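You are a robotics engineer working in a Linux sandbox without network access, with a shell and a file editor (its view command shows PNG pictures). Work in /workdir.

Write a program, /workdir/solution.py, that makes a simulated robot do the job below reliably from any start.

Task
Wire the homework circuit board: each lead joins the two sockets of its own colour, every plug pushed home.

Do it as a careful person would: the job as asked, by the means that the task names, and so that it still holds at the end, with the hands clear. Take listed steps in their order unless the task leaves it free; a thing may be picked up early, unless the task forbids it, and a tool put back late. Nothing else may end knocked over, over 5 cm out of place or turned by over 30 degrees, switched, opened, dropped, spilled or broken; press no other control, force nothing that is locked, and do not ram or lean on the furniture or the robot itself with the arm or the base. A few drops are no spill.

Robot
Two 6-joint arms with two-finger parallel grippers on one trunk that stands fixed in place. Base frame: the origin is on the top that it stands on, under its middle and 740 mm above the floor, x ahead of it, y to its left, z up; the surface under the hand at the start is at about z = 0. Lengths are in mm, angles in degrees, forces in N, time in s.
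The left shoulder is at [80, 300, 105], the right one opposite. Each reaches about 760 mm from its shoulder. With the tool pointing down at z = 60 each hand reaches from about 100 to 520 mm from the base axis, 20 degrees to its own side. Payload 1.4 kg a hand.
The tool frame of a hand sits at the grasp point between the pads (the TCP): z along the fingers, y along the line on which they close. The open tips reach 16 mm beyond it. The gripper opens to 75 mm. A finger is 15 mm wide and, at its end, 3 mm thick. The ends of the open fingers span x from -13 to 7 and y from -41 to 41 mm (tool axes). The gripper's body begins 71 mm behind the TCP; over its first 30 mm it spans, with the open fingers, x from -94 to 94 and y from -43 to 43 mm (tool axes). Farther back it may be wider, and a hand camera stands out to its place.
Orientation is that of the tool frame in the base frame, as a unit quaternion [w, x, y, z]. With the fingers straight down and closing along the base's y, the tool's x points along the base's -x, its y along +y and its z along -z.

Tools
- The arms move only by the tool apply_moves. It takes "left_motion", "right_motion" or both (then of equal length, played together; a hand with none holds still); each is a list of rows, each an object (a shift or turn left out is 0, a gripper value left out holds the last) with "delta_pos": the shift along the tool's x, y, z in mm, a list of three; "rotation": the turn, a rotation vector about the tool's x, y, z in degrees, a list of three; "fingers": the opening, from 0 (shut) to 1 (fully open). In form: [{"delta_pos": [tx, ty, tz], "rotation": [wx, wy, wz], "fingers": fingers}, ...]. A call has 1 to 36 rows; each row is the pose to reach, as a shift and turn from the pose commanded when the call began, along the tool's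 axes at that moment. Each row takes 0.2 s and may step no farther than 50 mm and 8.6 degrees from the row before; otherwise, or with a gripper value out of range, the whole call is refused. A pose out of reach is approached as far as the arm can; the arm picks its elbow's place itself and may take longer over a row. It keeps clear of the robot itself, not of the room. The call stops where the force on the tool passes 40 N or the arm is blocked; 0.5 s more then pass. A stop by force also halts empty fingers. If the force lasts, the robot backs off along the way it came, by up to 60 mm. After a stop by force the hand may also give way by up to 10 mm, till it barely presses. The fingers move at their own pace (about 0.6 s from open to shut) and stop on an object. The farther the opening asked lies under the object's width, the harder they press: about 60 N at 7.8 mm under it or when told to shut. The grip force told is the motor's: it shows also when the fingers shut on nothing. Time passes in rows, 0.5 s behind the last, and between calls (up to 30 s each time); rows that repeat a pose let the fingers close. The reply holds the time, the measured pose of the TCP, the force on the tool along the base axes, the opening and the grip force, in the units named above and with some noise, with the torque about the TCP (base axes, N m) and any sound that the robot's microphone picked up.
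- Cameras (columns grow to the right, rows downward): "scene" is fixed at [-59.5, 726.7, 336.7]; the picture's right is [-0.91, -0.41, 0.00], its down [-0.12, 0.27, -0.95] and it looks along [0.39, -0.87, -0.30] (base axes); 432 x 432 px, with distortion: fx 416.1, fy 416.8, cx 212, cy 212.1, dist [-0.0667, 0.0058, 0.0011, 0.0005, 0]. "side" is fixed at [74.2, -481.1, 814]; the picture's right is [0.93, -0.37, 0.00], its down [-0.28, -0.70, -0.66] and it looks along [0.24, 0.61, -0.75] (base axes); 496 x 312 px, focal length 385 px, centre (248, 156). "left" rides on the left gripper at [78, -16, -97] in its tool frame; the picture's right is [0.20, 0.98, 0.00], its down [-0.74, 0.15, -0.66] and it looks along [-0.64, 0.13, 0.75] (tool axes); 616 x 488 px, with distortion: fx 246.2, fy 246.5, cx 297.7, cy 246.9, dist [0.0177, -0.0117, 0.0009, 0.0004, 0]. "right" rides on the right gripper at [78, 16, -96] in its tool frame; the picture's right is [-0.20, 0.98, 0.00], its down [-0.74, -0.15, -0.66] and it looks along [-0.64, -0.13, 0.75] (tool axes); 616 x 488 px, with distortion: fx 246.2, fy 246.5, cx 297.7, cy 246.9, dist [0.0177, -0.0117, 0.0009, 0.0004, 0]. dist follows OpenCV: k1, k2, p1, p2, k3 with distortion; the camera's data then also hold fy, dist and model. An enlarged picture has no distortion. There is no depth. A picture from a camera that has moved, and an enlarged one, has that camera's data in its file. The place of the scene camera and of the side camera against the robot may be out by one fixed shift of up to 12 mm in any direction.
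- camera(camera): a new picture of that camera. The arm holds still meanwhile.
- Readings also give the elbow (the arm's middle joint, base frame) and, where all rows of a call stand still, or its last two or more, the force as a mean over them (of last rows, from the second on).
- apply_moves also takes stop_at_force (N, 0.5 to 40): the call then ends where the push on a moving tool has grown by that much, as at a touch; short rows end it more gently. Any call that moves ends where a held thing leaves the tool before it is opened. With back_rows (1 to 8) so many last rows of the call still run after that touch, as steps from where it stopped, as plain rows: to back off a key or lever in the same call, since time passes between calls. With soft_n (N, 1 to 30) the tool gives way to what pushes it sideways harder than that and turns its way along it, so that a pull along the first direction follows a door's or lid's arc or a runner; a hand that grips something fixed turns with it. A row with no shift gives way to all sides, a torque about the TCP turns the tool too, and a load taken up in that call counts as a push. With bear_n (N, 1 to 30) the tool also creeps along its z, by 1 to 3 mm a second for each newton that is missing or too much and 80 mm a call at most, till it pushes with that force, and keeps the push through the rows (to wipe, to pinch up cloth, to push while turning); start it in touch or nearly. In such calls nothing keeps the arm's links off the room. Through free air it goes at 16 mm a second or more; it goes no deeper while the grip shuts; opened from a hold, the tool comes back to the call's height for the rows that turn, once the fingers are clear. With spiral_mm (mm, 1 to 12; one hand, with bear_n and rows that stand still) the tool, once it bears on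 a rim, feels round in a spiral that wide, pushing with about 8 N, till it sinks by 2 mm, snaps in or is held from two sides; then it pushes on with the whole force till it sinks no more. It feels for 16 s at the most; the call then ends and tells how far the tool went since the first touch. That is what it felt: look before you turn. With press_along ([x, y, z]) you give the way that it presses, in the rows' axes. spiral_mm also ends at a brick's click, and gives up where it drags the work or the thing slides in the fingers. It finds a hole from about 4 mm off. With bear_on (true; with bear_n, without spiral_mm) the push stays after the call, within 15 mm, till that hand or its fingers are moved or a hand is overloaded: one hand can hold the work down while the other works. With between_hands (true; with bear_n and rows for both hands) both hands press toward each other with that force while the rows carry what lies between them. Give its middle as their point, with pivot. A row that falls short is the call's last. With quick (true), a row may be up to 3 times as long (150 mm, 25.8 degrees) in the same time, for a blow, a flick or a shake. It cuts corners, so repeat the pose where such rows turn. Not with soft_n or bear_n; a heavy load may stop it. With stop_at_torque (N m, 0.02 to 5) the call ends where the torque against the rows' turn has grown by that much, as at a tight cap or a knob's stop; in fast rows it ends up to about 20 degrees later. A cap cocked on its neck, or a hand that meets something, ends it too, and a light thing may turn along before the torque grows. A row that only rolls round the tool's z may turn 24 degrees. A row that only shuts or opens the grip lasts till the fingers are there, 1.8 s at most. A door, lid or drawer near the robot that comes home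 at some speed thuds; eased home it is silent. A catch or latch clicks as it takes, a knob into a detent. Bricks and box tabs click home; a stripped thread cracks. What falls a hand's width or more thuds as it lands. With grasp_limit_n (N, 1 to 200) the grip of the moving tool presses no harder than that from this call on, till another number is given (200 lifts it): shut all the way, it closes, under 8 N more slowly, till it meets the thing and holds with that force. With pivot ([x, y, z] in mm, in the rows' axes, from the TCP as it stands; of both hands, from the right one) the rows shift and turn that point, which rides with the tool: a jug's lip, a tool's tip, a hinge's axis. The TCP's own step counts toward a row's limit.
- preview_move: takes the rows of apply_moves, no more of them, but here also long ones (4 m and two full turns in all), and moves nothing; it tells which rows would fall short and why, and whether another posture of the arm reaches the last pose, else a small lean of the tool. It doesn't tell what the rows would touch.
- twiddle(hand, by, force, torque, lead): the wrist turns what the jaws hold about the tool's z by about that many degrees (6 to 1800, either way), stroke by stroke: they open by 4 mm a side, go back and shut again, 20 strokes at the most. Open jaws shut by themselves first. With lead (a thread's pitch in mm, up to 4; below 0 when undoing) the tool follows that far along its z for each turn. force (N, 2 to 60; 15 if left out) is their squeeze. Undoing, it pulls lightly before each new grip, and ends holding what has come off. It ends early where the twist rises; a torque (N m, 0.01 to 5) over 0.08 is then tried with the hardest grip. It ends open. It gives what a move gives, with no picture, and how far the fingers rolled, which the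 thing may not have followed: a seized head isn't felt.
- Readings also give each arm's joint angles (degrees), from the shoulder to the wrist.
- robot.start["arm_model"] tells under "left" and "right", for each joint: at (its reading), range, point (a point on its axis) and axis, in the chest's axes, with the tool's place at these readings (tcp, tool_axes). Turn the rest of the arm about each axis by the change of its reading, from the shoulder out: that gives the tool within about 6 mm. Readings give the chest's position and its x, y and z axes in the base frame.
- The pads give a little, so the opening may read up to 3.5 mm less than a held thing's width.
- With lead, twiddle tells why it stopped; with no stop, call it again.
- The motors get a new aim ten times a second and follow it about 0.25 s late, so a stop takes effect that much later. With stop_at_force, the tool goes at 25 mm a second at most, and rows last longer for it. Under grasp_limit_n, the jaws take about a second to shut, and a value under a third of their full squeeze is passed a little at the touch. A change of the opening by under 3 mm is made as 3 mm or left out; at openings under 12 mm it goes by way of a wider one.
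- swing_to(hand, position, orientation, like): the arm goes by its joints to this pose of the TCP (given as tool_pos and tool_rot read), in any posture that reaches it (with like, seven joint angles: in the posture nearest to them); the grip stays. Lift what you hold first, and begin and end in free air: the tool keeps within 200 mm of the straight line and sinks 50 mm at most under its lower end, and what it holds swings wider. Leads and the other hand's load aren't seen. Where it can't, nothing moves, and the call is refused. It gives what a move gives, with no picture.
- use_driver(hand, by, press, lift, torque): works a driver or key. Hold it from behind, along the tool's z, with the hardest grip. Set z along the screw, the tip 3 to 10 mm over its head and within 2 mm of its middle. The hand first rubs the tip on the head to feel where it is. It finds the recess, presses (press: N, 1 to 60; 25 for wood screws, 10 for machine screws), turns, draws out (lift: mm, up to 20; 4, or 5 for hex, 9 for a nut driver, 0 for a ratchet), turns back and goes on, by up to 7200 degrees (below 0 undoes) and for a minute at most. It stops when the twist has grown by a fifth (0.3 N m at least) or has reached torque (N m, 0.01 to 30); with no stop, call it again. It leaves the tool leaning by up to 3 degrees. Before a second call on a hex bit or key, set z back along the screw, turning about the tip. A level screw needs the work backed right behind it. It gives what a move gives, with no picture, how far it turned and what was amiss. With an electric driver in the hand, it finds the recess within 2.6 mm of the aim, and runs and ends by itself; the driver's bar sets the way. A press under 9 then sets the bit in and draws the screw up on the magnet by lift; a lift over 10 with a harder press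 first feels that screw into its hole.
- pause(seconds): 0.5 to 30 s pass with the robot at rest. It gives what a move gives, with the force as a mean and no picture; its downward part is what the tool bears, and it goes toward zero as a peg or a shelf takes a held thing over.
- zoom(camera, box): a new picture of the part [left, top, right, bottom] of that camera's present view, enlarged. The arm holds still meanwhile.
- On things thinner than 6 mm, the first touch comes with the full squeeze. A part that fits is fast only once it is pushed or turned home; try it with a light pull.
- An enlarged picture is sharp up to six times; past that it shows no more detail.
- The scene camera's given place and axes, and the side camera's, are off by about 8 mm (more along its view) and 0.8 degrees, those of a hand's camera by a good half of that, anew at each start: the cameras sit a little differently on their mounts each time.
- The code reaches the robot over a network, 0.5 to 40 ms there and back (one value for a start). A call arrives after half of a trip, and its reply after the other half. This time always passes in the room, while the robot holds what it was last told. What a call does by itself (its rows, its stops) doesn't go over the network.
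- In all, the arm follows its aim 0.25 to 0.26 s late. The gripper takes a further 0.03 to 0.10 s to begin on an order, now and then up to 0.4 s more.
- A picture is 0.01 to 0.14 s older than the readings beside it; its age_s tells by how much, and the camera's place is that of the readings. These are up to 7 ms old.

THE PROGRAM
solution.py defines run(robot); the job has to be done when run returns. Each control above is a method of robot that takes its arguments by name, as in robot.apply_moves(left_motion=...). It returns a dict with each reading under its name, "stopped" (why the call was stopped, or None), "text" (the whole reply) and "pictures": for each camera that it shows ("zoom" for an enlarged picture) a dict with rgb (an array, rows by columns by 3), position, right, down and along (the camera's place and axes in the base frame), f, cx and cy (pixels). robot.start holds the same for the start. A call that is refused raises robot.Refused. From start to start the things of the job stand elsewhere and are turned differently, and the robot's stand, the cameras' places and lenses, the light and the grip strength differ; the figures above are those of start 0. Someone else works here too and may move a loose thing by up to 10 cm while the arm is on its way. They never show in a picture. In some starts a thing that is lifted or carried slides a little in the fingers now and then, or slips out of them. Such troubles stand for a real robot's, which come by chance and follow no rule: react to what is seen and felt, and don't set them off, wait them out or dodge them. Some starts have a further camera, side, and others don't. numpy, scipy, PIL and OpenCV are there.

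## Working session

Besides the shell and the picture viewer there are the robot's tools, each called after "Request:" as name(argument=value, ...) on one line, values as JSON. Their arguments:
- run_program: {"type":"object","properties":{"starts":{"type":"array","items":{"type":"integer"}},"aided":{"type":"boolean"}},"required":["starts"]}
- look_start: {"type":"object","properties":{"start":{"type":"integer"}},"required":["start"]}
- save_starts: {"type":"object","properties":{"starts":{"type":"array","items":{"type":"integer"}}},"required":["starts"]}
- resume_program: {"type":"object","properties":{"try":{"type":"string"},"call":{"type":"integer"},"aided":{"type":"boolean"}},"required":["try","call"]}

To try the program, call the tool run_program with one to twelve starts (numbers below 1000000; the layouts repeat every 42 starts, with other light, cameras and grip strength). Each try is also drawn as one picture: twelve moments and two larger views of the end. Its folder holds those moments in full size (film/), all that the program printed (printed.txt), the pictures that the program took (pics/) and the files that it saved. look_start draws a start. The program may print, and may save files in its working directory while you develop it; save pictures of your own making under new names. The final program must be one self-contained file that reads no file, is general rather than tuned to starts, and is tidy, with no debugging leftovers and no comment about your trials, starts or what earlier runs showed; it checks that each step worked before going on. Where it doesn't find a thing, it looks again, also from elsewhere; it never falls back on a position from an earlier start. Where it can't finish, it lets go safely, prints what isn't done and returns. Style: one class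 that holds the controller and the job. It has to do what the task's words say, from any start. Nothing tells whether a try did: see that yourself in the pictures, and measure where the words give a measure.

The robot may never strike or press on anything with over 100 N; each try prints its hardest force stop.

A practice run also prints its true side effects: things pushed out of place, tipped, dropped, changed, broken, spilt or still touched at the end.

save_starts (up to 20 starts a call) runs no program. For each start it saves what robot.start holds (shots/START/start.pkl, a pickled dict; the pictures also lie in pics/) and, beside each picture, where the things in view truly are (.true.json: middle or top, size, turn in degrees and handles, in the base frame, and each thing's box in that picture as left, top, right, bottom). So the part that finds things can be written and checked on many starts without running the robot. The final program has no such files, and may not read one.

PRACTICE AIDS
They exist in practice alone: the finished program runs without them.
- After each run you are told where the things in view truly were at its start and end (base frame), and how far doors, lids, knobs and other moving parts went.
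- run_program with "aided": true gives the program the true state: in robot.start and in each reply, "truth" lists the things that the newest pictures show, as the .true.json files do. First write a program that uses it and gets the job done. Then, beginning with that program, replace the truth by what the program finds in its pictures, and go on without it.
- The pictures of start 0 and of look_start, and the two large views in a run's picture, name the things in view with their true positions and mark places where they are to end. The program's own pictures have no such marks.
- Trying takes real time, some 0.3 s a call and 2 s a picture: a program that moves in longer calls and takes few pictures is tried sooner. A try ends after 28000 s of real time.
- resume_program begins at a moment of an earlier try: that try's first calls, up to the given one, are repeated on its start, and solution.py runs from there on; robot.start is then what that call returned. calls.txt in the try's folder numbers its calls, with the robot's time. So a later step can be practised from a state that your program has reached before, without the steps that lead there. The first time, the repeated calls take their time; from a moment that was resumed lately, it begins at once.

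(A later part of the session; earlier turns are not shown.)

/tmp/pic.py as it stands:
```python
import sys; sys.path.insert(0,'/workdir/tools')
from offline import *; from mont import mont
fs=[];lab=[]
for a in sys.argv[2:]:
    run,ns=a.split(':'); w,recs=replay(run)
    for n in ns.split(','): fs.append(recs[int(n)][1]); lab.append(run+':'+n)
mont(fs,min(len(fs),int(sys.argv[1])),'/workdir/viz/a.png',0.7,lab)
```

View /workdir/viz/a.png

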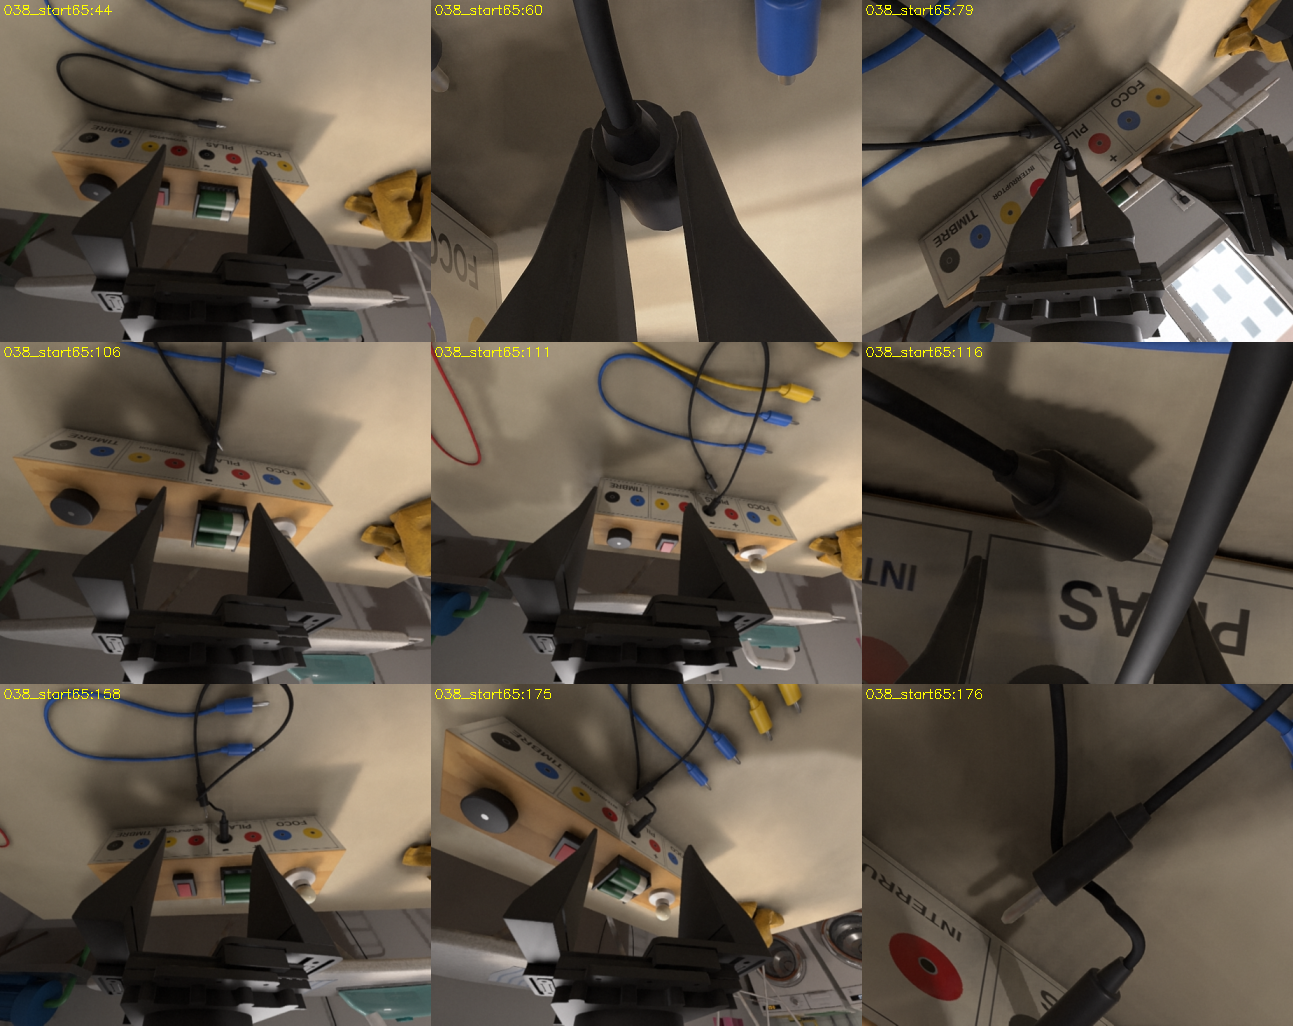

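```bash
cd /workdir && awk -F'[][ ]' '$2>=672 && $2<=1060' runs/038_start65/trace.txt | grep -v "^.*    tip\|socket moved\|held change\|preview" | cut -c1-200
```

```text
[678 954s] CHECK 0 gap -0.5 fit 140 rim 20 true gap -1.5 board [413.   68.1] 1.0
[678 954s] STEP seated [0, 1, 2, 3, 4, 5, 6]
[680 957s]   glide left lags [2. 2.] to [292. 157. 151.]
[681 957s] survey left [292. 157. 151.] yellow(414,474,139|0.56) black(335,101,-150|0.65)
[682 957s]   inspect black [335. 101.] -> [335.8 101.1   5.9] 30 score 0.85 sup 0.74 true [341.4 106.1   6. ] -149 tilt 90
[682 957s] PLAN black [336. 101.] right flip 0.0 skew 0.0 roll 0.0 tilt 30.0 ahead 7.0 open 25.0 cost 3.6 land (array([215., 180.,  17.]), 42)
[687 966s]   glide left lags [1. 2. 1. 2. 3.] to [271. 398. 189.]
[690 973s]   inspect black [336. 101.] -> [336.5 103.    6.1] 32 score 0.71 sup 0.71 true [341.4 106.1   6. ] -149 tilt 90
[692 974s]   low look [336.1 101.    6.8] 32 edge 0.60
[695 977s]   touch right off [0.8 0.4 0.3] F [-1.5, -2.7, -0.1]
[699 982s]   shut 11.0 56.6
[700 983s]   picked w 11.0 57.2 held [ 0.6  0.  12.4]
[703 987s]   glide right lags [ 8. 24.] to [331.  98.  65.]
[703 987s] TROUBLE something holds the right hand back
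[708 995s]   glide right lags [ 8. 49.] to [334. 110.  83.]
[713 1002s]   glide right lags [18. 70.] to [336. 116.  88.]
[717 1007s]   touch right off [1.6 1.9 1.6] F [-1.4, -0.8, 0.8]
[722 1013s]   glide right lags [6. 4. 5.] to [339.  49. 152.]
[724 1016s]   glide right lags [3. 1.] to [270.  25. 244.]
[724 1016s] STEP seated [0, 1, 2, 3, 4, 5, 6]
[733 1024s]   glide right lags [1. 2. 2. 1. 2. 2. 4. 4. 5.] to [ 266. -399.  189.]
[735 1027s] survey left [303. 120. 151.] 
[736 1027s]   inspect black [341. 119.] -> [333.  124.7   6.2] 33 score 0.99 sup 0.74 true [334.7 130.   14. ] -132 tilt 103
[736 1027s] PLAN black [333. 125.] right flip 0.0 skew 0.0 roll 0.0 tilt 40.0 ahead 8.2 open 25.0 cost 1.1 land None
[740 1041s]   inspect black [333. 125.] -> [339.2 128.3   5.9] 32 score 0.88 sup 0.81 true [334.7 130.   14. ] -132 tilt 103
[742 1043s]   low look [332.9 124.6   8.8] 29 edge 0.59
[746 1046s]   touch right off [ 0.3  1.5 -0.4] F [0.0, -1.9, -0.1]
[750 1050s]   shut 11.3 57.3
[751 1052s]   picked w 11.3 57.9 held [ 0.4 -0.  12.8]
[756 1059s]   glide right lags [ 5.  6. 25.] to [325. 122.  64.]
[756 1059s] TROUBLE something holds the right hand back
[762 1066s]   glide right lags [ 1. 22.] to [325. 129.  77.]
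[766 1073s]   glide right lags [ 4. 24.] to [322. 132.  83.]
[772 1080s]   touch right off [ 0.8 -0.1  2. ] F [-2.3, -6.4, -0.3]
[777 1085s]   glide right lags [4. 3. 4.] to [333.  47. 149.]
[779 1088s]   glide right lags [2. 2.] to [268.  22. 243.]
[779 1088s] STEP seated [0, 1, 2, 3, 4, 5, 6]
[788 1096s]   glide right lags [3. 3. 3. 4. 3. 1. 1. 1. 1.] to [ 270. -401.  190.]
[790 1100s] survey left [329. 134. 152.] black(327,137,29|0.95)
[791 1100s]   inspect black [327. 137.] -> [327.6 137.4   6.2] 30 score 1.18 sup 0.77 true [326.1 141.5  24. ] -141 tilt 99
[791 1100s] PLAN black [328. 137.] right flip 0.0 skew 0.0 roll 0.0 tilt 40.0 ahead 11.2 open 25.0 cost 2.2 land None
[795 1113s]   inspect black [328. 137.] -> [332.7 140.    6.1] -160 score 0.71 sup 0.45 true [326.1 140.5  24. ] -141 tilt 99
[797 1114s]   low look [349.2 135.4   2. ] 16 edge 0.50
[800 1117s]   touch right off [-6.5  3.9  7.1] F [-0.1, 4.8, 0.7]
[804 1121s]   touch right off [ 0.4 -1.1 -0.3] F [0.1, 0.1, -1.1]
[808 1125s]   shut 11.0 56.5
[809 1126s]   picked w 11.0 57.3 held [-1.2  0.  16.9]
[815 1135s]   glide right lags [ 4.  6.  7. 27.] to [322. 129.  69.]
[815 1135s] TROUBLE something holds the right hand back
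[820 1142s]   glide right lags [ 2. 25.] to [319. 132.  80.]
[824 1150s]   glide right lags [ 8. 35.] to [320. 134.  82.]
[825 1152s]   glide right lags [10.] to [319. 135.  60.]
[828 1155s]   touch right off [3.4 2.8 1.9] F [-0.3, 0.1, 2.0]
[833 1161s]   glide right lags [3. 5. 3.] to [335.  45. 151.]
[835 1164s]   glide right lags [4. 3.] to [266.  24. 240.]
[835 1164s] STEP seated [0, 1, 2, 3, 4, 5, 6]
[844 1172s]   glide right lags [3. 5. 4. 5. 3. 3. 2. 2. 2.] to [ 270. -401.  192.]
[846 1175s] survey left [327. 138. 150.] black(333,142,11|0.94)
[847 1175s]   inspect black [333. 142.] -> [332.4 142.6   5.9] 11 score 1.04 sup 0.71 true [336.  143.5  10. ] -173 tilt 71
[848 1175s] PLAN black [332. 143.] left flip 0.0 skew 0.0 roll 0.0 tilt 30.0 ahead 7.0 open 25.0 cost 4.1 land (array([215., 215.,  17.]), 46)
[850 1181s]   inspect black [332. 143.] -> [330.8 142.8   5.9] 9 score 0.75 sup 0.61 true [336.  143.5  10. ] -173 tilt 71
[852 1183s]   low look [315.5 138.3  12. ] 11 edge 0.47
[856 1186s]   touch left off [ 1.5  0.3 -4.9] F [1.2, -0.3, 0.7]
[860 1189s]   touch left off [-0.3  0.2  0.1] F [-0.7, 0.4, -0.6]
[864 1193s]   shut 10.9 51.9
[865 1195s]   picked w 10.9 51.0 held [-1.6 -0.  11.8]
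[868 1199s]   glide left lags [ 8. 26.] to [313. 140.  66.]
[868 1199s] TROUBLE something holds the left hand back
[872 1206s]   glide left lags [ 4. 11. 10.] to [290. 202.  53.]
[875 1209s]   touch left off [ 8.2 -3.6  2.2] F [0.2, -1.7, -1.1]
[880 1217s]   glide left lags [5. 5. 4.] to [352. 102. 157.]
[882 1220s]   glide left lags [3. 3.] to [301. 124. 259.]
[882 1220s] STEP seated [0, 1, 2, 3, 4, 5, 6]
[885 1224s]   glide left lags [1. 1. 0.] to [287. 217. 150.]
[886 1224s] survey left [287. 216. 150.] black(304,218,60|0.80)
[887 1224s]   inspect black [304. 218.] -> [305.2 219.4   5.8] 62 score 1.03 sup 0.81 true [306.7 224.   11. ] -132 tilt 69
[888 1224s] PLAN black [305. 219.] left flip 180.0 skew 0.0 roll 0.0 tilt 2.0 ahead 3.0 open 19.0 cost 2.4 land (array([222., 188.,  16.]), 60)
[891 1234s]   glide left lags [2. 2. 3.] to [308. 221.  64.]
[892 1234s]   inspect black [305. 219.] -> [300.1 212.5   6.2] 61 score 1.20 sup 0.94 true [306.7 224.   11. ] -132 tilt 69
[894 1236s]   low look [302.2 214.7  10.8] 64 edge 0.68
[898 1239s]   touch left off [-0.8 -0.1 -3.8] F [-1.4, 0.2, 1.9]
[902 1243s]   shut 11.2 57.4
[903 1245s]   picked w 11.1 56.8 held [-4.2  0.   9.2]
[906 1248s]   glide left lags [3. 3. 4.] to [222. 187.  55.]
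[909 1252s]   touch left off [ 0.1 -0.   1.4] F [-0.9, 0.1, 2.1]
[911 1254s] STEP seated [0, 1, 2, 3, 4, 5, 6]
[913 1260s]   glide left lags [2. 1.] to [246. 191. 151.]
[914 1260s] survey left [246. 190. 151.] black(230,212,53|1.03)
[915 1260s]   inspect black [219. 184.] -> None true [233.5 218.2   9. ] -128 tilt 73
[916 1260s]   inspect black [230. 212.] -> [230.6 212.8   5.7] 54 score 1.23 sup 1.00 true [233.5 218.2   9. ] -128 tilt 73
[916 1260s] PLAN black [231. 213.] right flip 0.0 skew 0.0 roll 0.0 tilt 35.0 ahead 11.2 open 19.0 cost 0.3 land None
[920 1267s]   glide left lags [2. 1. 3. 5.] to [265. 400. 188.]
[923 1276s]   inspect black [231. 213.] -> [238.1 218.8   5.7] 53 score 0.79 sup 0.71 true [233.5 218.2   9. ] -128 tilt 73
[925 1277s]   low look [232.9 208.2   7.5] 56 edge 0.52
[928 1280s]   touch right off [1.6 4.7 2.8] F [0.4, 3.4, 1.4]
[932 1283s]   touch right off [ 0.7 -1.   0.4] F [-1.0, -1.2, -1.2]
[936 1288s]   shut 11.1 57.1
[937 1289s]   picked w 11.1 56.7 held [-2.7  0.  15.9]
[944 1297s]   glide right lags [4. 3. 4. 5. 5. 3.] to [310. -79.  84.]
[949 1300s]   push 7 roll 15.0 holder [20. -8. 36.] hd 0 tilt 20 force 32 cost 2.7
[955 1310s]   touch left off [-0.1 -1.6  2.8] F [-5.3, 3.6, -2.5]
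[958 1314s]   holding [15.1 -8.  26.6] F [-3.7, 2.0, 25.7] turn [ 0.8  1.7 -0.5] 
[986 1378s] TROUBLE the black plug did not go into its socket
[992 1393s]   glide right lags [3. 3.] to [312. -90.  54.]
[995 1396s]   touch right off [2.1 0.5 1.6] F [0.2, 1.3, 0.3]
[997 1398s] STEP seated [0, 1, 2, 3, 4, 5, 6]
[999 1402s]   glide right lags [4. 3.] to [332. -98. 153.]
[1000 1402s] survey right [332. -98. 152.] black(335,-96,-35|1.19)
[1001 1402s]   inspect black [335. -96.] -> [335.5 -95.3   5.6] -35 score 1.20 sup 1.00 true [332.8 -94.6   6. ] -36 tilt 90
[1001 1402s] PLAN black [335. -95.] right flip 0.0 skew 0.0 roll 0.0 tilt 40.0 ahead 11.2 open 25.0 cost 0.4 land None
[1003 1410s]   glide right lags [2. 1.] to [326. -89.  62.]
[1004 1410s]   inspect black [335. -95.] -> [334.2 -96.7   5.8] -35 score 1.07 sup 0.97 true [332.8 -94.6   6. ] -36 tilt 90
[1006 1412s]   low look [329.1 -92.3   8.2] -35 edge 0.65
[1009 1415s]   touch right off [ 0.  -0.4 -1.4] F [1.1, -0.9, 0.3]
[1013 1420s]   shut 10.9 57.6
[1014 1421s]   picked w 10.9 57.0 held [-4.  -0.  16.1]
[1017 1426s]   glide right lags [3. 4.] to [309. -81.  88.]
[1019 1426s]   push 7 roll 15.0 holder [20. -8. 36.] hd 0 tilt 20 force 32 cost 2.7
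[1025 1434s]   touch left off [-0.3  1.5  6.2] F [-2.6, 1.9, -2.1]
[1028 1438s]   holding [11.5 -4.1 28. ] F [0.0, 0.3, 24.1] turn [ 1.9  2.1 -0.2] 
[1038 1455s]     reply None {'heard': 'snap'}
[1039 1456s]    pushed True snap True at 9 N grip 56.9
[1049 1471s] CHECK 7 gap -1.0 fit 173 rim 20 true gap 1.0 board [409.   68.3] 2.0
[1049 1471s] STEP seated [0, 1, 2, 3, 4, 5, 6, 7]
[1056 1478s]   glide right lags [5. 4. 3. 3. 4. 2. 1.] to [ 271. -400.  189.]
[1059 1482s] CHECK 0 gap -0.5 fit 166 rim 19 true gap 0.0 board [409.   68.3] 2.0
[1060 1482s] CHECK 1 gap -0.8 fit 166 rim 20 true gap 0.4 board [409.   68.3] 2.0
```

```bash
cd /workdir && python3 /tmp/pic.py 3 038_start65:681,682,692,735,736,752,790,810,886
```

```text
(no output)
```

View /workdir/viz/a.png

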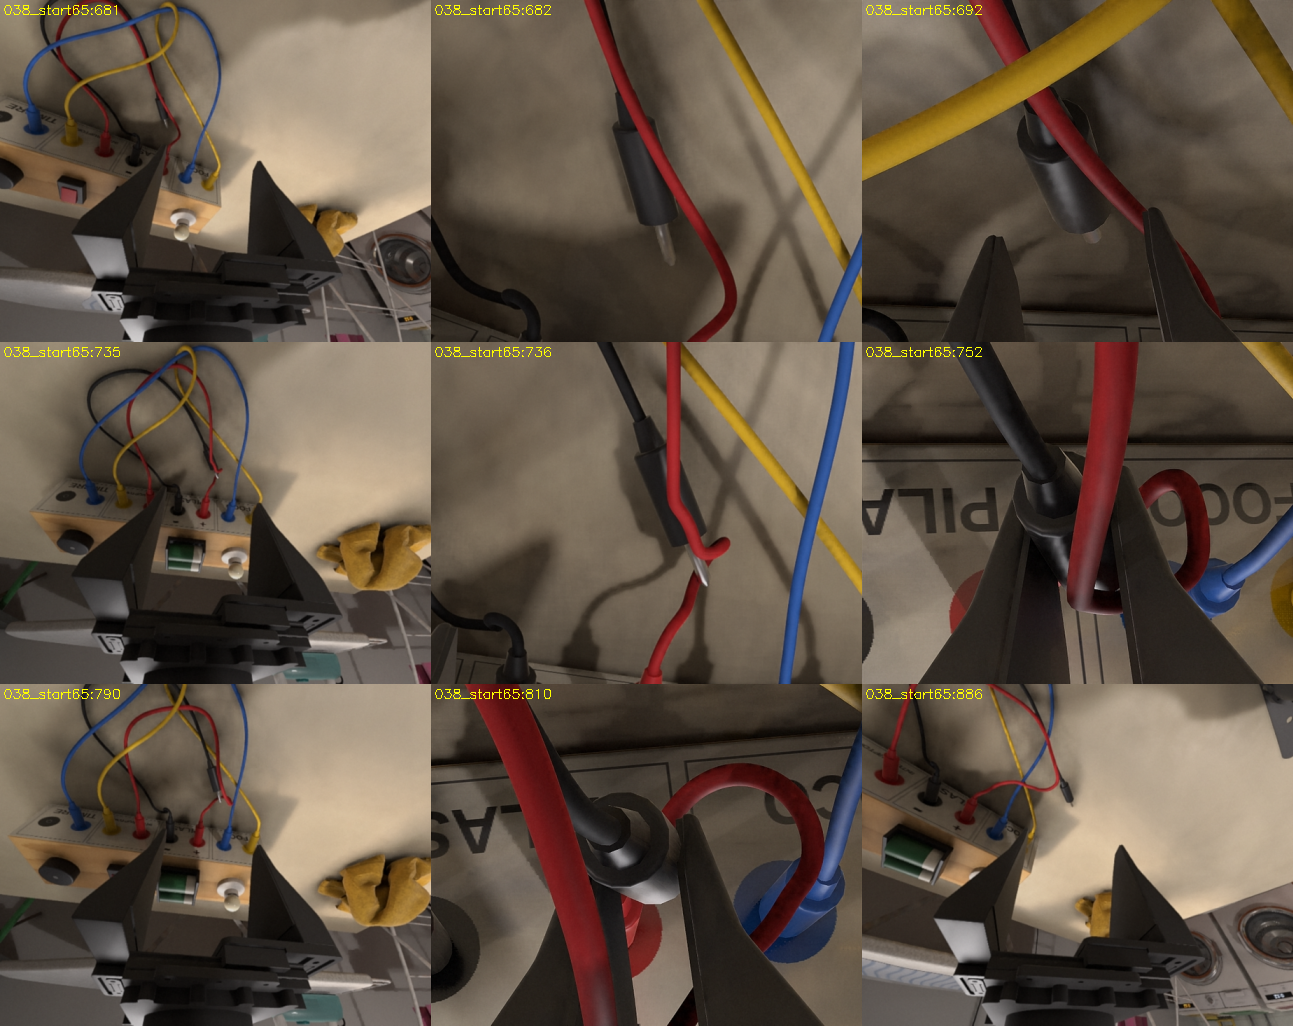

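```bash
cd /workdir && awk -F'[][ ]' '$2>=372 && $2<=640' runs/038_start66/trace.txt | grep -v "socket moved\|preview" | cut -c1-170 | awk '!/tip feel/ || ++n%3==0'; echo; awk -F'[][ ]' '$2>=372 && $2<=450' runs/038_start69/trace.txt | grep -v "^.*    tip\|socket moved\|held change\|preview" | cut -c1-170
```

```text
[374 522s]   inspect blue [222. 209.] -> [221.8 212.    5.8] 91 score 1.04 sup 0.87 true [221.1 208.    6. ] 91 tilt 90
[376 524s]   low look [218.4 210.3   6. ] 89 edge 0.64
[379 526s]   touch right off [1.6 4.8 7.9] F [-0.1, -0.5, 0.6]
[385 531s]   touch right off [-1.8 -2.9 -6.3] F [-1.6, -3.3, -1.8]
[389 535s]   touch right off [0.5 0.5 0.6] F [-1.2, -2.3, -0.8]
[393 539s]   shut 11.2 57.3
[394 540s]   picked w 10.8 56.7 held [ 0.8  0.  13.2]
[395 540s]   held change along -6.2 up -2.4 side -0.6 pitch 0.2 tip 6.7 looks 1
[399 547s]   glide right lags [ 4.  4. 13. 15.] to [281.  64.  80.]
[400 547s]   held change along -0.0 up 0.4 side 0.0 pitch 1.8 tip 1.4 looks 2
[401 547s]   push 6 roll 0.0 holder [20. 88. 36.] hd -45 tilt 52 force 32 cost 3.3
[407 555s]   touch left off [ 2.3 -1.5  2.7] F [-1.8, -0.2, -1.6]
[410 560s]   holding [12.7 88.  26.9] F [2.4, 1.4, 29.4] turn [0.6 2.7 0.4] 
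[412 562s]   held change along -0.0 up 0.6 side 0.0 pitch 2.3 tip 1.7 looks 3
[415 564s]   held change along -0.0 up 0.0 side 0.0 pitch 0.0 tip 0.0 looks 4
[418 566s]     tip touch [2.  9.8 9.3] axis [0.5 0.8] F [-3.  5. -2.] lag 18
[421 581s]     tip feel_ [-0.1  6.2  1.6] axis [1.7 1.3] F [-3.  8. -0.] lag 31
[426 593s]   held change along -0.0 up 0.1 side 0.0 pitch 0.2 tip 0.2 looks 5
[429 595s]   held change along -0.0 up -0.0 side 0.0 pitch -0.0 tip 0.0 looks 6
[432 597s]     tip touch [2.  7.4 6.5] axis [0.7 1. ] F [-5.  4. -0.] lag 18
[433 602s]     tip feel_ [0.3 6.3 3.5] axis [1.2 1.3] F [-3.  6. -1.] lag 20
[436 617s]     tip feel_ [0.1 4.2 1.5] axis [2.  1.7] F [-2. 11.  0.] lag 29
[438 624s] TROUBLE the blue plug did not go into its socket
[444 638s]   glide right lags [24.] to [313.  45.  58.]
[448 646s]   glide right lags [24.] to [312.  44.  60.]
[452 650s]   glide right lags [10.  5.] to [298.  44.  49.]
[457 654s]   touch right off [4.2 2.8 6.7] F [0.6, 4.5, -0.3]
[461 660s]   glide right lags [ 9. 20.] to [299.  93. 138.]
[464 663s]   glide right lags [5. 4. 5.] to [239.  76. 239.]
[464 663s] STEP seated [2, 3, 4, 7]
[473 672s]   glide right lags [3. 4. 1. 2. 2. 2. 2. 4. 4.] to [ 270. -403.  192.]
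[475 676s] survey left [292.  43. 151.] yellow(194,209,91|1.25) blue(255,188,70|1.02) blue(299,52,-10|0.91)
[476 676s]   inspect blue [255. 188.] -> [255.4 188.3   5.8] 70 score 1.17 sup 1.00 true [254.6 186.3   6. ] 69 tilt 90
[477 676s]   inspect blue [299.  52.] -> [300.1  52.7   5.6] -10 score 1.15 sup 0.87 true [298.1  51.7   6. ] -10 tilt 90
[477 676s] PLAN blue [300.  53.] right flip 0.0 skew 0.0 roll 0.0 tilt 35.0 ahead 13.2 open 25.0 cost 0.6 land None
[480 689s]   glide right lags [9.] to [281.  61.  66.]
[481 689s]   inspect blue [300.  53.] -> [302.1  52.    5.7] -10 score 0.97 sup 1.00 true [298.1  51.7   6. ] -10 tilt 90
[483 691s]   low look [295.   54.    9.8] -11 edge 0.56
[486 694s]   touch right off [ 3.4 -0.   1.7] F [0.0, -0.7, 0.4]
[490 697s]   touch right off [-0.5  1.3 -1.6] F [-0.4, -1.1, -0.1]
[494 700s]   touch right off [0.5 0.1 0.6] F [0.2, 0.3, -0.4]
[495 702s]     reply stopped in row 2 (right hand): the held thing left the tool; the commanded pose is now the measured one {}
[495 702s]   shut 8.0 4.7
[497 704s] TROUBLE the fingers did not close on the blue plug alone
[497 704s] STEP seated [2, 3, 4, 7]
[507 714s]   glide right lags [3. 2. 3. 3. 2. 4. 3. 1. 2. 2.] to [ 271. -399.  189.]
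[509 718s] survey left [290.  56. 150.] blue(255,186,69|1.07) blue(315,55,-1|0.77)
[510 718s]   inspect blue [255. 186.] -> [255.  187.2   5.7] 69 score 1.20 sup 1.00 true [254.6 186.3   6. ] 69 tilt 90
[511 718s]   inspect blue [315.  55.] -> [316.   56.2   5.8] -3 score 1.08 sup 0.84 true [314.   56.3   6. ] -4 tilt 90
[511 718s] PLAN blue [255. 187.] left flip 0.0 skew 0.0 roll 0.0 tilt 2.0 ahead 3.0 open 25.0 cost 2.9 land (array([253., 252.,  16.]), 58)
[513 728s]   inspect blue [255. 187.] -> [254.1 187.2   5.4] 70 score 1.10 sup 1.00 true [254.6 186.3   6. ] 69 tilt 90
[515 730s]   low look [253.3 187.6   6.2] 69 edge 0.64
[518 733s]   touch left off [0.7 0.2 0.8] F [1.4, -0.3, 0.8]
[522 737s]   shut 10.8 57.3
[523 738s]   picked w 10.8 56.5 held [-1.9  0.  10.5]
[526 742s]   glide left lags [1. 1. 4.] to [257. 252.  54.]
[529 745s]   touch left off [0.7 1.  0.9] F [1.5, -0.5, 0.7]
[531 747s] STEP seated [2, 3, 4, 7]
[533 751s]   glide left lags [2. 2.] to [251. 254. 151.]
[534 751s] survey left [251. 255. 151.] yellow(195,208,90|1.01) blue(258,254,63|0.94) blue(318,60,-25|0.93)
[535 751s]   inspect blue [258. 254.] -> [257.8 254.9   5.7] 63 score 1.26 sup 1.00 true [257.2 253.4   6. ] 63 tilt 90
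[536 751s]   inspect blue [318.  60.] -> [317.9  60.1   5.8] -24 score 1.01 sup 1.00 true [317.3  59.6   6. ] -24 tilt 90
[536 751s] PLAN blue [318.  60.] right flip 0.0 skew 0.0 roll 0.0 tilt 35.0 ahead 11.2 open 25.0 cost 0.2 land None
[539 758s]   glide left lags [4. 2. 1.] to [270. 400. 191.]
[542 764s]   inspect blue [318.  60.] -> [321.4  58.4   5.5] -24 score 0.77 sup 0.90 true [317.3  59.6   6. ] -24 tilt 90
[544 766s]   low look [316.9  61.2   6.8] -24 edge 0.55
[548 769s]   touch right off [ 2.3  1.  12.2] F [-2.1, -5.5, 0.8]
[554 774s]   touch right off [ -0.7   1.4 -11.2] F [0.0, -1.7, 0.1]
[558 778s]   touch right off [1.2 0.  2.8] F [-0.5, -1.2, 0.0]
[562 787s]   shut 10.8 56.6
[563 788s]   picked w 10.8 56.7 held [ 1.7  0.  13. ]
[564 788s]   held change along -4.8 up 0.4 side 1.5 pitch -4.5 tip 5.4 looks 1
[566 792s]   glide right lags [ 8. 11.] to [279.  55.  81.]
[567 792s]   held change along -0.0 up 0.2 side 0.0 pitch 0.8 tip 0.6 looks 2
[568 792s]   push 6 roll 0.0 holder [20. 88. 36.] hd -45 tilt 52 force 32 cost 3.3
[574 800s]   touch left off [ 2.2 -1.2  2.6] F [1.9, 0.4, -0.5]
[577 805s]   holding [14.1 87.8 26.7] F [-2.1, -0.5, 28.7] turn [0.3 2.6 0.2] 
[579 807s]   held change along -0.0 up -0.1 side -0.0 pitch -0.2 tip 0.2 looks 3
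[582 809s]   held change along -0.0 up 0.2 side -0.0 pitch 1.0 tip 0.8 looks 4
[585 811s]     tip touch [-3.6  1.5  3.7] axis [ 0.5 -0.6] F [-3.  1. -1.] lag 22
[587 821s]     tip feel_ [1.6 0.9 2. ] axis [ 0.3 -0. ] F [-4.  0.  2.] lag 19
[590 836s]     tip feel_ [1.8 0.8 1.8] axis [0.3 0.3] F [-5.  0.  2.] lag 19
[593 838s]   held change along -0.0 up 1.0 side -0.0 pitch 4.3 tip 3.3 looks 5
[596 840s]   held change along -0.0 up 0.0 side -0.0 pitch 0.0 tip 0.0 looks 6
[599 842s]     tip touch [-2.5  1.6  7.9] axis [ 0.4 -0. ] F [-4.  1.  1.] lag 20
[602 857s]     tip feel_ [0.8 1.2 3.7] axis [0.2 1.2] F [-5. -3.  3.] lag 20
[605 869s] TROUBLE the blue plug did not go into its socket
[612 884s]   glide right lags [25.] to [309.  46.  57.]
[614 890s]   glide right lags [22.] to [308.  48.  56.]
[616 892s]   glide right lags [6. 0.] to [293.  48.  52.]
[619 895s]   touch right off [2.2 2.3 7.2] F [-1.0, -1.3, -1.0]
[623 901s]   glide right lags [3. 6.] to [304. 109. 153.]
[625 904s]   glide right lags [5. 3.] to [239.  76. 241.]
[625 904s] STEP seated [2, 3, 4, 7]
[634 912s]   glide right lags [3. 4. 2. 3. 2. 2. 1. 2. 2.] to [ 268. -398.  191.]
[636 916s] survey left [156. 204. 152.] yellow(152,207,87|0.99) yellow(193,207,84|0.80) blue(256,252,62|0.52)
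[637 916s]   inspect yellow [152. 207.] -> [152.9 208.3   6.1] 87 score 1.28 sup 1.00 true [151.9 208.    6. ] 88 tilt 90
[638 916s]   inspect yellow [193. 207.] -> [194.7 208.    6.1] 89 score 1.25 sup 1.00 true [194. 208.   6.] 90 tilt 90
[639 916s] PLAN yellow [195. 208.] right flip 0.0 skew 0.0 roll 0.0 tilt 35.0 ahead 11.2 open 25.0 cost 0.2 land None

[372 525s] survey left [271. 212. 150.] yellow(213,314,64|1.28) yellow(251,295,67|1.28) blue(271,214,66|1.03) blue(301,212,83|0.93)
[373 525s]   inspect blue [271. 214.] -> [270.9 214.4   5.7] 65 score 1.28 sup 1.00 true [270.4 213.3   6. ] 66 tilt 90
[374 525s]   inspect blue [301. 212.] -> [301.8 213.2   5.7] 81 score 1.27 sup 1.00 true [301.4 213.    6. ] 81 tilt 90
[374 525s] PLAN blue [302. 213.] right flip 0.0 skew 0.0 roll 0.0 tilt 35.0 ahead 11.2 open 25.0 cost 0.0 land None
[378 533s]   glide left lags [1. 0. 1. 1.] to [269. 400. 189.]
[381 540s]   inspect blue [302. 213.] -> [300.5 218.9   5.9] 81 score 1.14 sup 1.00 true [301.4 213.    6. ] 81 tilt 90
[383 542s]   low look [299.1 213.8   8.8] 81 edge 0.65
[386 545s]   touch right off [0.  0.9 1. ] F [-1.3, -3.1, -1.2]
[390 549s]   shut 11.3 59.3
[391 550s]   picked w 11.3 59.7 held [-0.9 -0.  14. ]
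[395 557s]   glide right lags [ 3. 26.] to [296. 202.  64.]
[395 557s] TROUBLE something holds the right hand back
[400 565s]   glide right lags [1. 4. 4. 6.] to [324.  72.  57.]
[403 568s]   touch right off [3.4 4.  3.2] F [2.1, 4.8, -0.9]
[408 574s]   glide right lags [4. 3. 4.] to [367. 126. 150.]
[410 577s]   glide right lags [4. 4.] to [311.  84. 239.]
[410 577s] STEP seated [2, 3, 4, 7]
[420 586s]   glide right lags [2. 2. 1. 1. 1. 1. 2. 0. 2. 1.] to [ 271. -400.  190.]
[422 590s] survey left [322.  77. 153.] yellow(251,295,67|1.25) blue(270,209,55|1.10) blue(339,93,-1|1.07)
[423 590s]   inspect blue [270. 209.] -> [270.7 209.9   5.8] 55 score 1.23 sup 1.00 true [269.7 208.7   6. ] 55 tilt 90
[424 590s]   inspect blue [339.  93.] -> [339.2  93.9   5.7] -1 score 1.21 sup 1.00 true [339.   93.1   6. ] -1 tilt 90
[424 590s] PLAN blue [271. 210.] left flip 0.0 skew 0.0 roll 0.0 tilt 35.0 ahead 11.2 open 25.0 cost 0.4 land None
[426 597s]   inspect blue [271. 210.] -> [269.5 211.6   5.7] 55 score 1.11 sup 1.00 true [269.7 208.7   6. ] 55 tilt 90
[428 598s]   low look [268.2 208.4   7.2] 55 edge 0.67
[431 601s]   touch left off [0.4 1.9 0.2] F [0.3, -1.6, 1.8]
[435 605s]   shut 11.2 59.7
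[436 607s]   picked w 11.2 60.3 held [-1.4 -0.  14. ]
[440 612s]   glide left lags [2. 2. 3.] to [339. 290.  81.]
[442 612s]   push 1 roll 0.0 holder [ 36. -79.  36.] hd -15 tilt 60 force 28 cost 3.5
[449 623s]   touch right off [ 2.1 -2.9  5.4] F [0.1, 0.4, -1.1]
```

```bash
cd /workdir && python3 /tmp/pic.py 3 038_start66:374,376,401,418,542,568 038_start69:372,383,392; grep "true" runs/038_start69/trace.txt | grep CHECK | cut -c1-120 | head -6
```

```text
[122 170s] CHECK 3 gap -0.5 fit 216 rim 20 true gap -0.3 board [417.  177.7] -2.0
[196 263s] CHECK 7 gap -0.5 fit 193 rim 20 true gap 0.0 board [417.  177.7] -2.0
[298 410s] CHECK 4 gap -0.2 fit 204 rim 20 true gap 0.3 board [417.  177.7] -2.0
[368 521s] CHECK 2 gap -0.2 fit 183 rim 15 true gap 0.5 board [425.2 180.4] -5.0
[473 662s] CHECK 1 gap -0.5 fit 151 rim 20 true gap 0.1 board [425.2 180.4] -5.0
[530 747s] CHECK 6 gap -0.8 fit 157 rim 20 true gap -0.7 board [425.2 180.4] -5.0
```

View /workdir/viz/a.png

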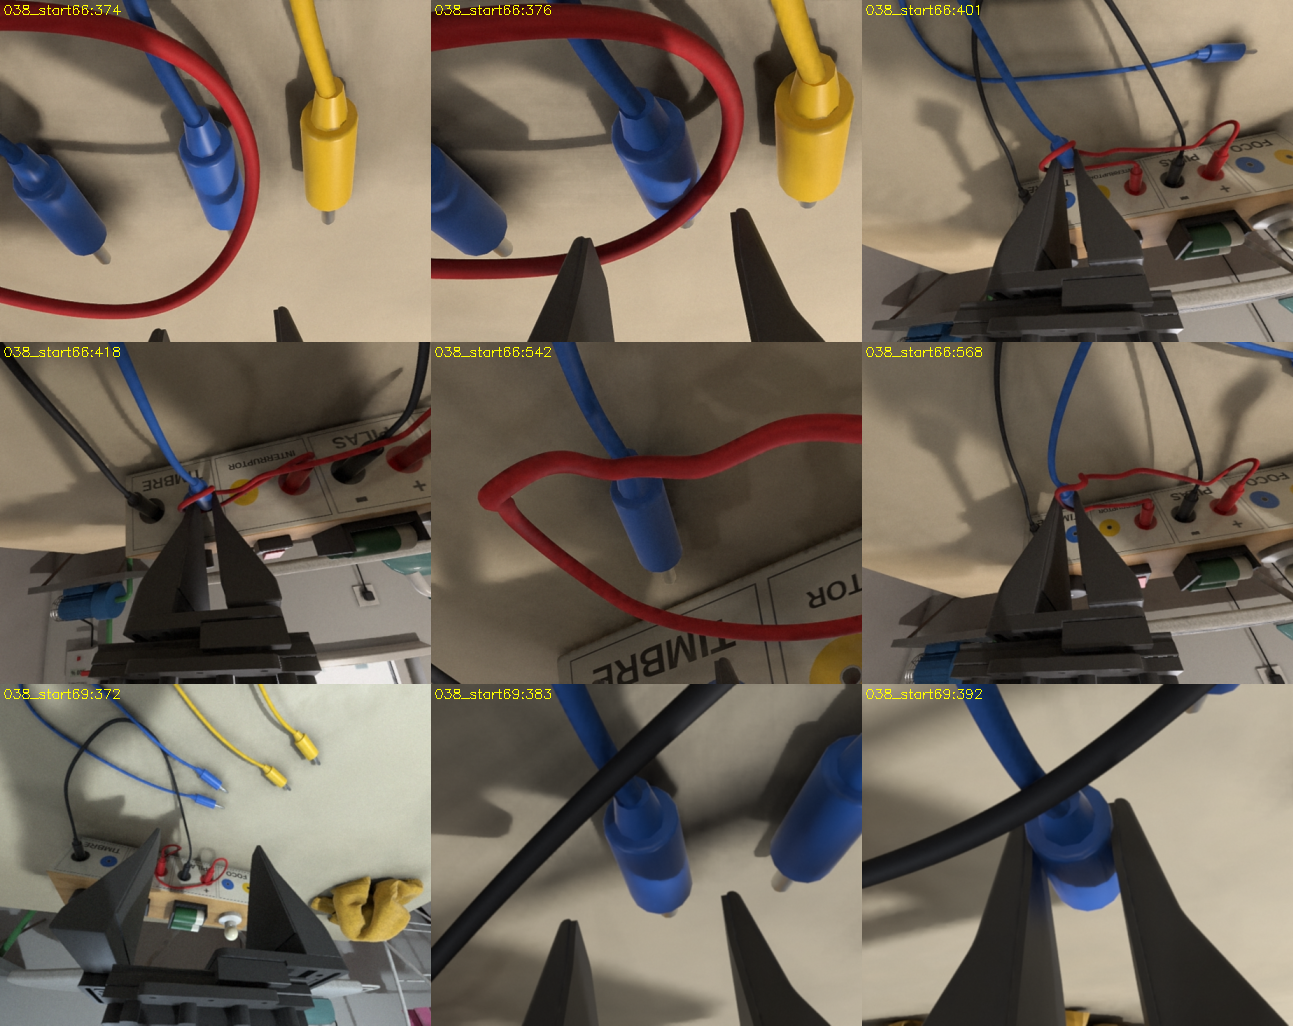

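```bash
cd /workdir && awk -F'[][ ]' '$2>=196 && $2<=370' runs/038_start69/trace.txt | grep -v "preview" | cut -c1-170; grep "camera\|zoom" runs/038_start69/calls.txt | awk '$1>280 && $1<372' | awk '{printf "%s %s; ",$1,$4}'
```

```text
[196 263s] CHECK 7 gap -0.5 fit 193 rim 20 true gap 0.0 board [417.  177.7] -2.0
[196 263s] STEP seated [3, 7]
[198 267s] survey left [301. 272. 151.] yellow(214,314,64|1.02) yellow(251,295,67|1.27) blue(271,214,65|1.19) blue(302,213,79|1.04)
[200 270s] survey left [292.  71. 149.] yellow(214,313,64|0.88) yellow(252,294,67|1.23) blue(272,213,66|1.10) blue(303,212,79|1.00)
[202 274s] survey left [198. 182. 151.] yellow(214,313,64|1.28) yellow(251,294,67|1.21) red(224,-218,153|1.12) red(239,-180,154|1.12) blue(303,211,85|0.72) blue(272,213,6
[205 280s] survey right [ 237. -177.  152.] red(237,-177,158|1.19) red(222,-215,159|1.17)
[206 280s]   inspect red [ 237. -177.] -> [ 237.1 -176.2    6.1] 158 score 1.21 sup 0.90 true [ 238.7 -175.5    6. ] 158 tilt 90
[207 280s]   inspect red [ 222. -215.] -> [ 221.9 -214.4    6.1] 159 score 1.23 sup 0.94 true [ 223.7 -212.4    6. ] 159 tilt 90
[213 290s] PLAN red [ 237. -176.] right flip 180.0 skew 0.0 roll 0.0 tilt 2.0 ahead 3.0 open 25.0 cost 2.3 land (array([ 254., -133.,   16.]), 256)
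[215 298s]   inspect red [ 237. -176.] -> [ 236.3 -177.6    6.3] 158 score 1.19 sup 0.90 true [ 238.7 -175.5    6. ] 158 tilt 90
[217 299s]   low look [ 234.6 -177.2    7.8] 157 edge 0.53
[220 302s]   touch right off [-0.8 -0.9  4.1] F [-1.0, -0.8, -0.6]
[224 306s]   shut 11.3 59.7
[225 308s]   picked w 11.3 60.5 held [-1.   0.  11.5]
[227 313s]   glide right lags [3. 5.] to [ 256. -132.   56.]
[230 316s]   touch right off [0.2 0.1 4.5] F [-1.2, -2.3, 2.3]
[232 318s] STEP seated [3, 7]
[234 323s]   glide right lags [2. 2.] to [ 252. -130.  150.]
[235 323s] survey right [ 253. -130.  150.] red(229,-215,-136|1.20) red(234,-140,-133|1.23)
[236 323s]   inspect red [ 234. -140.] -> [ 234.5 -139.2    6.1] -133 score 1.29 sup 1.00 true [ 235.7 -138.1    6. ] -133 tilt 90
[237 323s]   inspect red [ 229. -215.] -> [ 229.2 -214.8    6.3] -136 score 1.29 sup 0.94 true [ 230.9 -212.2    6. ] -136 tilt 90
[237 323s] PLAN red [ 235. -139.] left flip 0.0 skew 0.0 roll 0.0 tilt 35.0 ahead 11.2 open 25.0 cost 0.0 land None
[242 332s]   glide right lags [2. 2. 3. 3. 3.] to [ 268. -402.  193.]
[245 339s]   inspect red [ 235. -139.] -> [ 230.1 -147.     6.5] -134 score 1.06 sup 1.00 true [ 235.7 -138.1    6. ] -133 tilt 90
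[247 341s]   low look [ 232.8 -141.1   11. ] -133 edge 0.67
[250 344s]   touch left off [-1.8 -2.7  0.2] F [-4.3, 4.6, -0.4]
[254 347s]   touch left off [-0.7  2.2  0.5] F [-1.2, 1.5, -1.0]
[258 351s]   shut 11.3 60.2
[259 352s]   picked w 11.3 60.3 held [-3.3  0.  15.4]
[260 352s]   held change along -0.9 up -2.6 side -0.3 pitch -0.1 tip 2.8 looks 1
[266 361s]   glide left lags [2. 3. 2. 4. 3. 3.] to [319. 158.  86.]
[267 361s]   held change along -0.0 up -0.2 side -0.0 pitch -0.8 tip 0.6 looks 2
[268 361s]   socket moved [-0.1  1.6 -0. ] vs filtered [-0.   0.1 -0. ] lean [ 0.  -0.1]
[268 361s]   push 4 roll 0.0 holder [  20. -154.   36.] hd -255 tilt 52 force 32 cost 2.8
[270 367s]   socket moved [-0.1  0.1  0. ] vs filtered [-0.  0.  0.] lean [-0.  0.]
[274 370s]   touch right off [-1.9  2.8  4.7] F [-4.2, -1.3, -1.3]
[277 375s]   holding [  23.3 -155.3   27. ] F [1.1, 1.0, 28.1] turn [-0.5 -0.8  0.5] 
[279 378s]   held change along -0.0 up -0.1 side -0.0 pitch -0.2 tip 0.2 looks 3
[280 378s]   socket moved [ 0.5 -1.3  0.5] vs filtered [ 0.1 -0.1  0.5] lean [ 0.  -0.4]
[282 379s]   held change along -0.0 up 0.2 side -0.0 pitch 1.0 tip 0.8 looks 4
[283 379s]   socket moved [0.7 1.6 0.3] vs filtered [0.1 0.1 0.3] lean [ 0.  -0.3]
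[285 382s]   socket moved [1.3 0.7 1. ] vs filtered [0.1 0.  1. ] lean [ 0.  -0.1]
[285 382s]     tip touch [-3.9  0.8  4.3] axis [-0.2 -0.9] F [-0. -2.  2.] lag 26
[286 387s]     tip feel_ [ 4.4 -0.6 -0.1] axis [ 0.1 -0.3] F [-3. -1. -1.] lag 23
[287 392s]     reply None {'heard': 'snap'}
[287 392s]     tip push_ [16.9 -0.   0.8] axis [0.2 0.2] F [-10.  -0.  -1.] lag 61
[288 393s]     tip push_ [14.7 -1.1 -0.3] axis [-0.2 -0.5] F [ 2. -2.  0.] lag 2
[288 393s]    pushed True snap True at 9 N grip 60.1
[298 410s] CHECK 4 gap -0.2 fit 204 rim 20 true gap 0.3 board [417.  177.7] -2.0
[298 410s] STEP seated [3, 4, 7]
[303 415s]   glide left lags [2. 3. 1. 2. 2.] to [270. 399. 188.]
[305 418s] survey right [ 226. -214.  149.] red(261,-85,-118|1.11)
[306 418s]   inspect red [ 229. -215.] -> None true [258.1 -93.5   6. ] 61 tilt 90
[307 418s]   inspect red [261. -85.] -> [261.2 -85.2   6.1] -118 score 1.20 sup 0.90 true [258.1 -93.5   6. ] 61 tilt 90
[307 418s] PLAN red [261. -85.] left flip 0.0 skew 0.0 roll 0.0 tilt 35.0 ahead 11.2 open 25.0 cost 0.0 land None
[311 431s]   inspect red [261. -85.] -> [257.6 -95.5   6.2] -119 score 1.05 sup 1.00 true [258.1 -93.5   6. ] 61 tilt 90
[313 433s]   low look [259.5 -87.9  10.8] -119 edge 0.65
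[316 435s]   touch left off [-1.8 -0.9 -1. ] F [0.0, 0.0, 1.9]
[320 440s]   shut 11.2 59.6
[321 441s]   picked w 11.2 60.1 held [-3.1  0.  14.7]
[322 441s]   held change along -5.2 up 0.0 side -0.5 pitch -0.5 tip 5.2 looks 1
[329 450s]   glide left lags [3. 3. 5. 4. 5. 5. 5.] to [326. 245.  82.]
[330 450s]   held change along -0.0 up 0.1 side -0.0 pitch 0.2 tip 0.2 looks 2
[331 450s]   socket moved [-0.1 -0.2 -0.8] vs filtered [ 0.5 -0.2 -0.8] lean [-0.1 -0.5]
[331 450s]   push 2 roll -15.0 holder [ 36. -79.  36.] hd 0 tilt 44 force 28 cost 3.1
[334 457s]   socket moved [ 0.5 -0.2 -0.8] vs filtered [ 0.4 -0.1 -0.8] lean [-0.1 -0.4]
[338 461s]   touch right off [ 1.7 -1.4  6.3] F [-6.3, -9.4, -3.9]
[341 466s]   holding [ 30.6 -85.2  25.2] F [0.0, 0.7, 24.6] turn [-1.4  2.8  0.5] 
[343 469s]   held change along -0.0 up 0.1 side -0.0 pitch 0.3 tip 0.2 looks 3
[344 469s]   socket moved [ 1.1 -1.4 -0.2] vs filtered [ 0.1 -0.1 -0.2] lean [-0.  -0.5]
[346 470s]   held change along -0.0 up 0.0 side -0.0 pitch 0.0 tip 0.0 looks 4
[347 470s]   socket moved [ 0.3  0.2 -0.3] vs filtered [ 0.   0.  -0.3] lean [-0.  -0.4]
[349 473s]   socket moved [1.1 1.6 0.5] vs filtered [0.1 0.1 0.5] lean [ 0.  -0.3]
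[349 473s]     tip touch [-1.1 -0.5  1.9] axis [ 0.  -0.6] F [-4. -1. -2.] lag 27
[350 478s]     tip feel_ [ 2.  -0.6  1.3] axis [0.4 0.1] F [-1. -0. -2.] lag 25
[351 483s]     tip feel_ [ 2.8 -0.3  1.2] axis [0.2 0.3] F [-2.  0. -2.] lag 24
[352 488s]     tip push_ [12.2  0.5  1.4] axis [ 0.2 -0.7] F [-12.  -0.   1.] lag 69
[353 492s]     tip push_ [13.8  0.7  1.9] axis [ 0.6 -0.7] F [-13.  -1.   2.] lag 97
[354 496s]     tip push_ [15.5  1.1  2.5] axis [ 0.4 -0.2] F [-17.  -0.  -1.] lag 126
[355 501s]     reply None {'heard': 'snap'}
[355 501s]     tip push_ [27.9  3.7  4.7] axis [-0.4  2.7] F [-17.   0.  -4.] lag 147
[357 505s]     tip push_ [23.3  1.2  1.3] axis [-1.2  1.7] F [ 1. -0.  1.] lag 1
[357 505s]    pushed True snap True at 21 N grip 60.3
[366 521s]   glide left lags [2. 3.] to [398. 241. 143.]
[368 521s] CHECK 2 gap -0.2 fit 183 rim 15 true gap 0.5 board [425.2 180.4] -5.0
[368 521s] STEP seated [2, 3, 4, 7]
282 zoom; 283 camera; 285 camera; 297 camera; 298 zoom; 305 camera; 306 zoom; 307 zoom; 311 zoom; 313 zoom; 322 zoom; 330 zoom; 331 camera; 334 camera; 343 zoom; 344 camera; 346 zoom; 347 camera; 349 camera; 367 camera; 368 zoom; 
```

```bash
cd /workdir && python3 /tmp/pic.py 3 038_start69:297,305,331,349,367,368
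```

```text
(no output)
```

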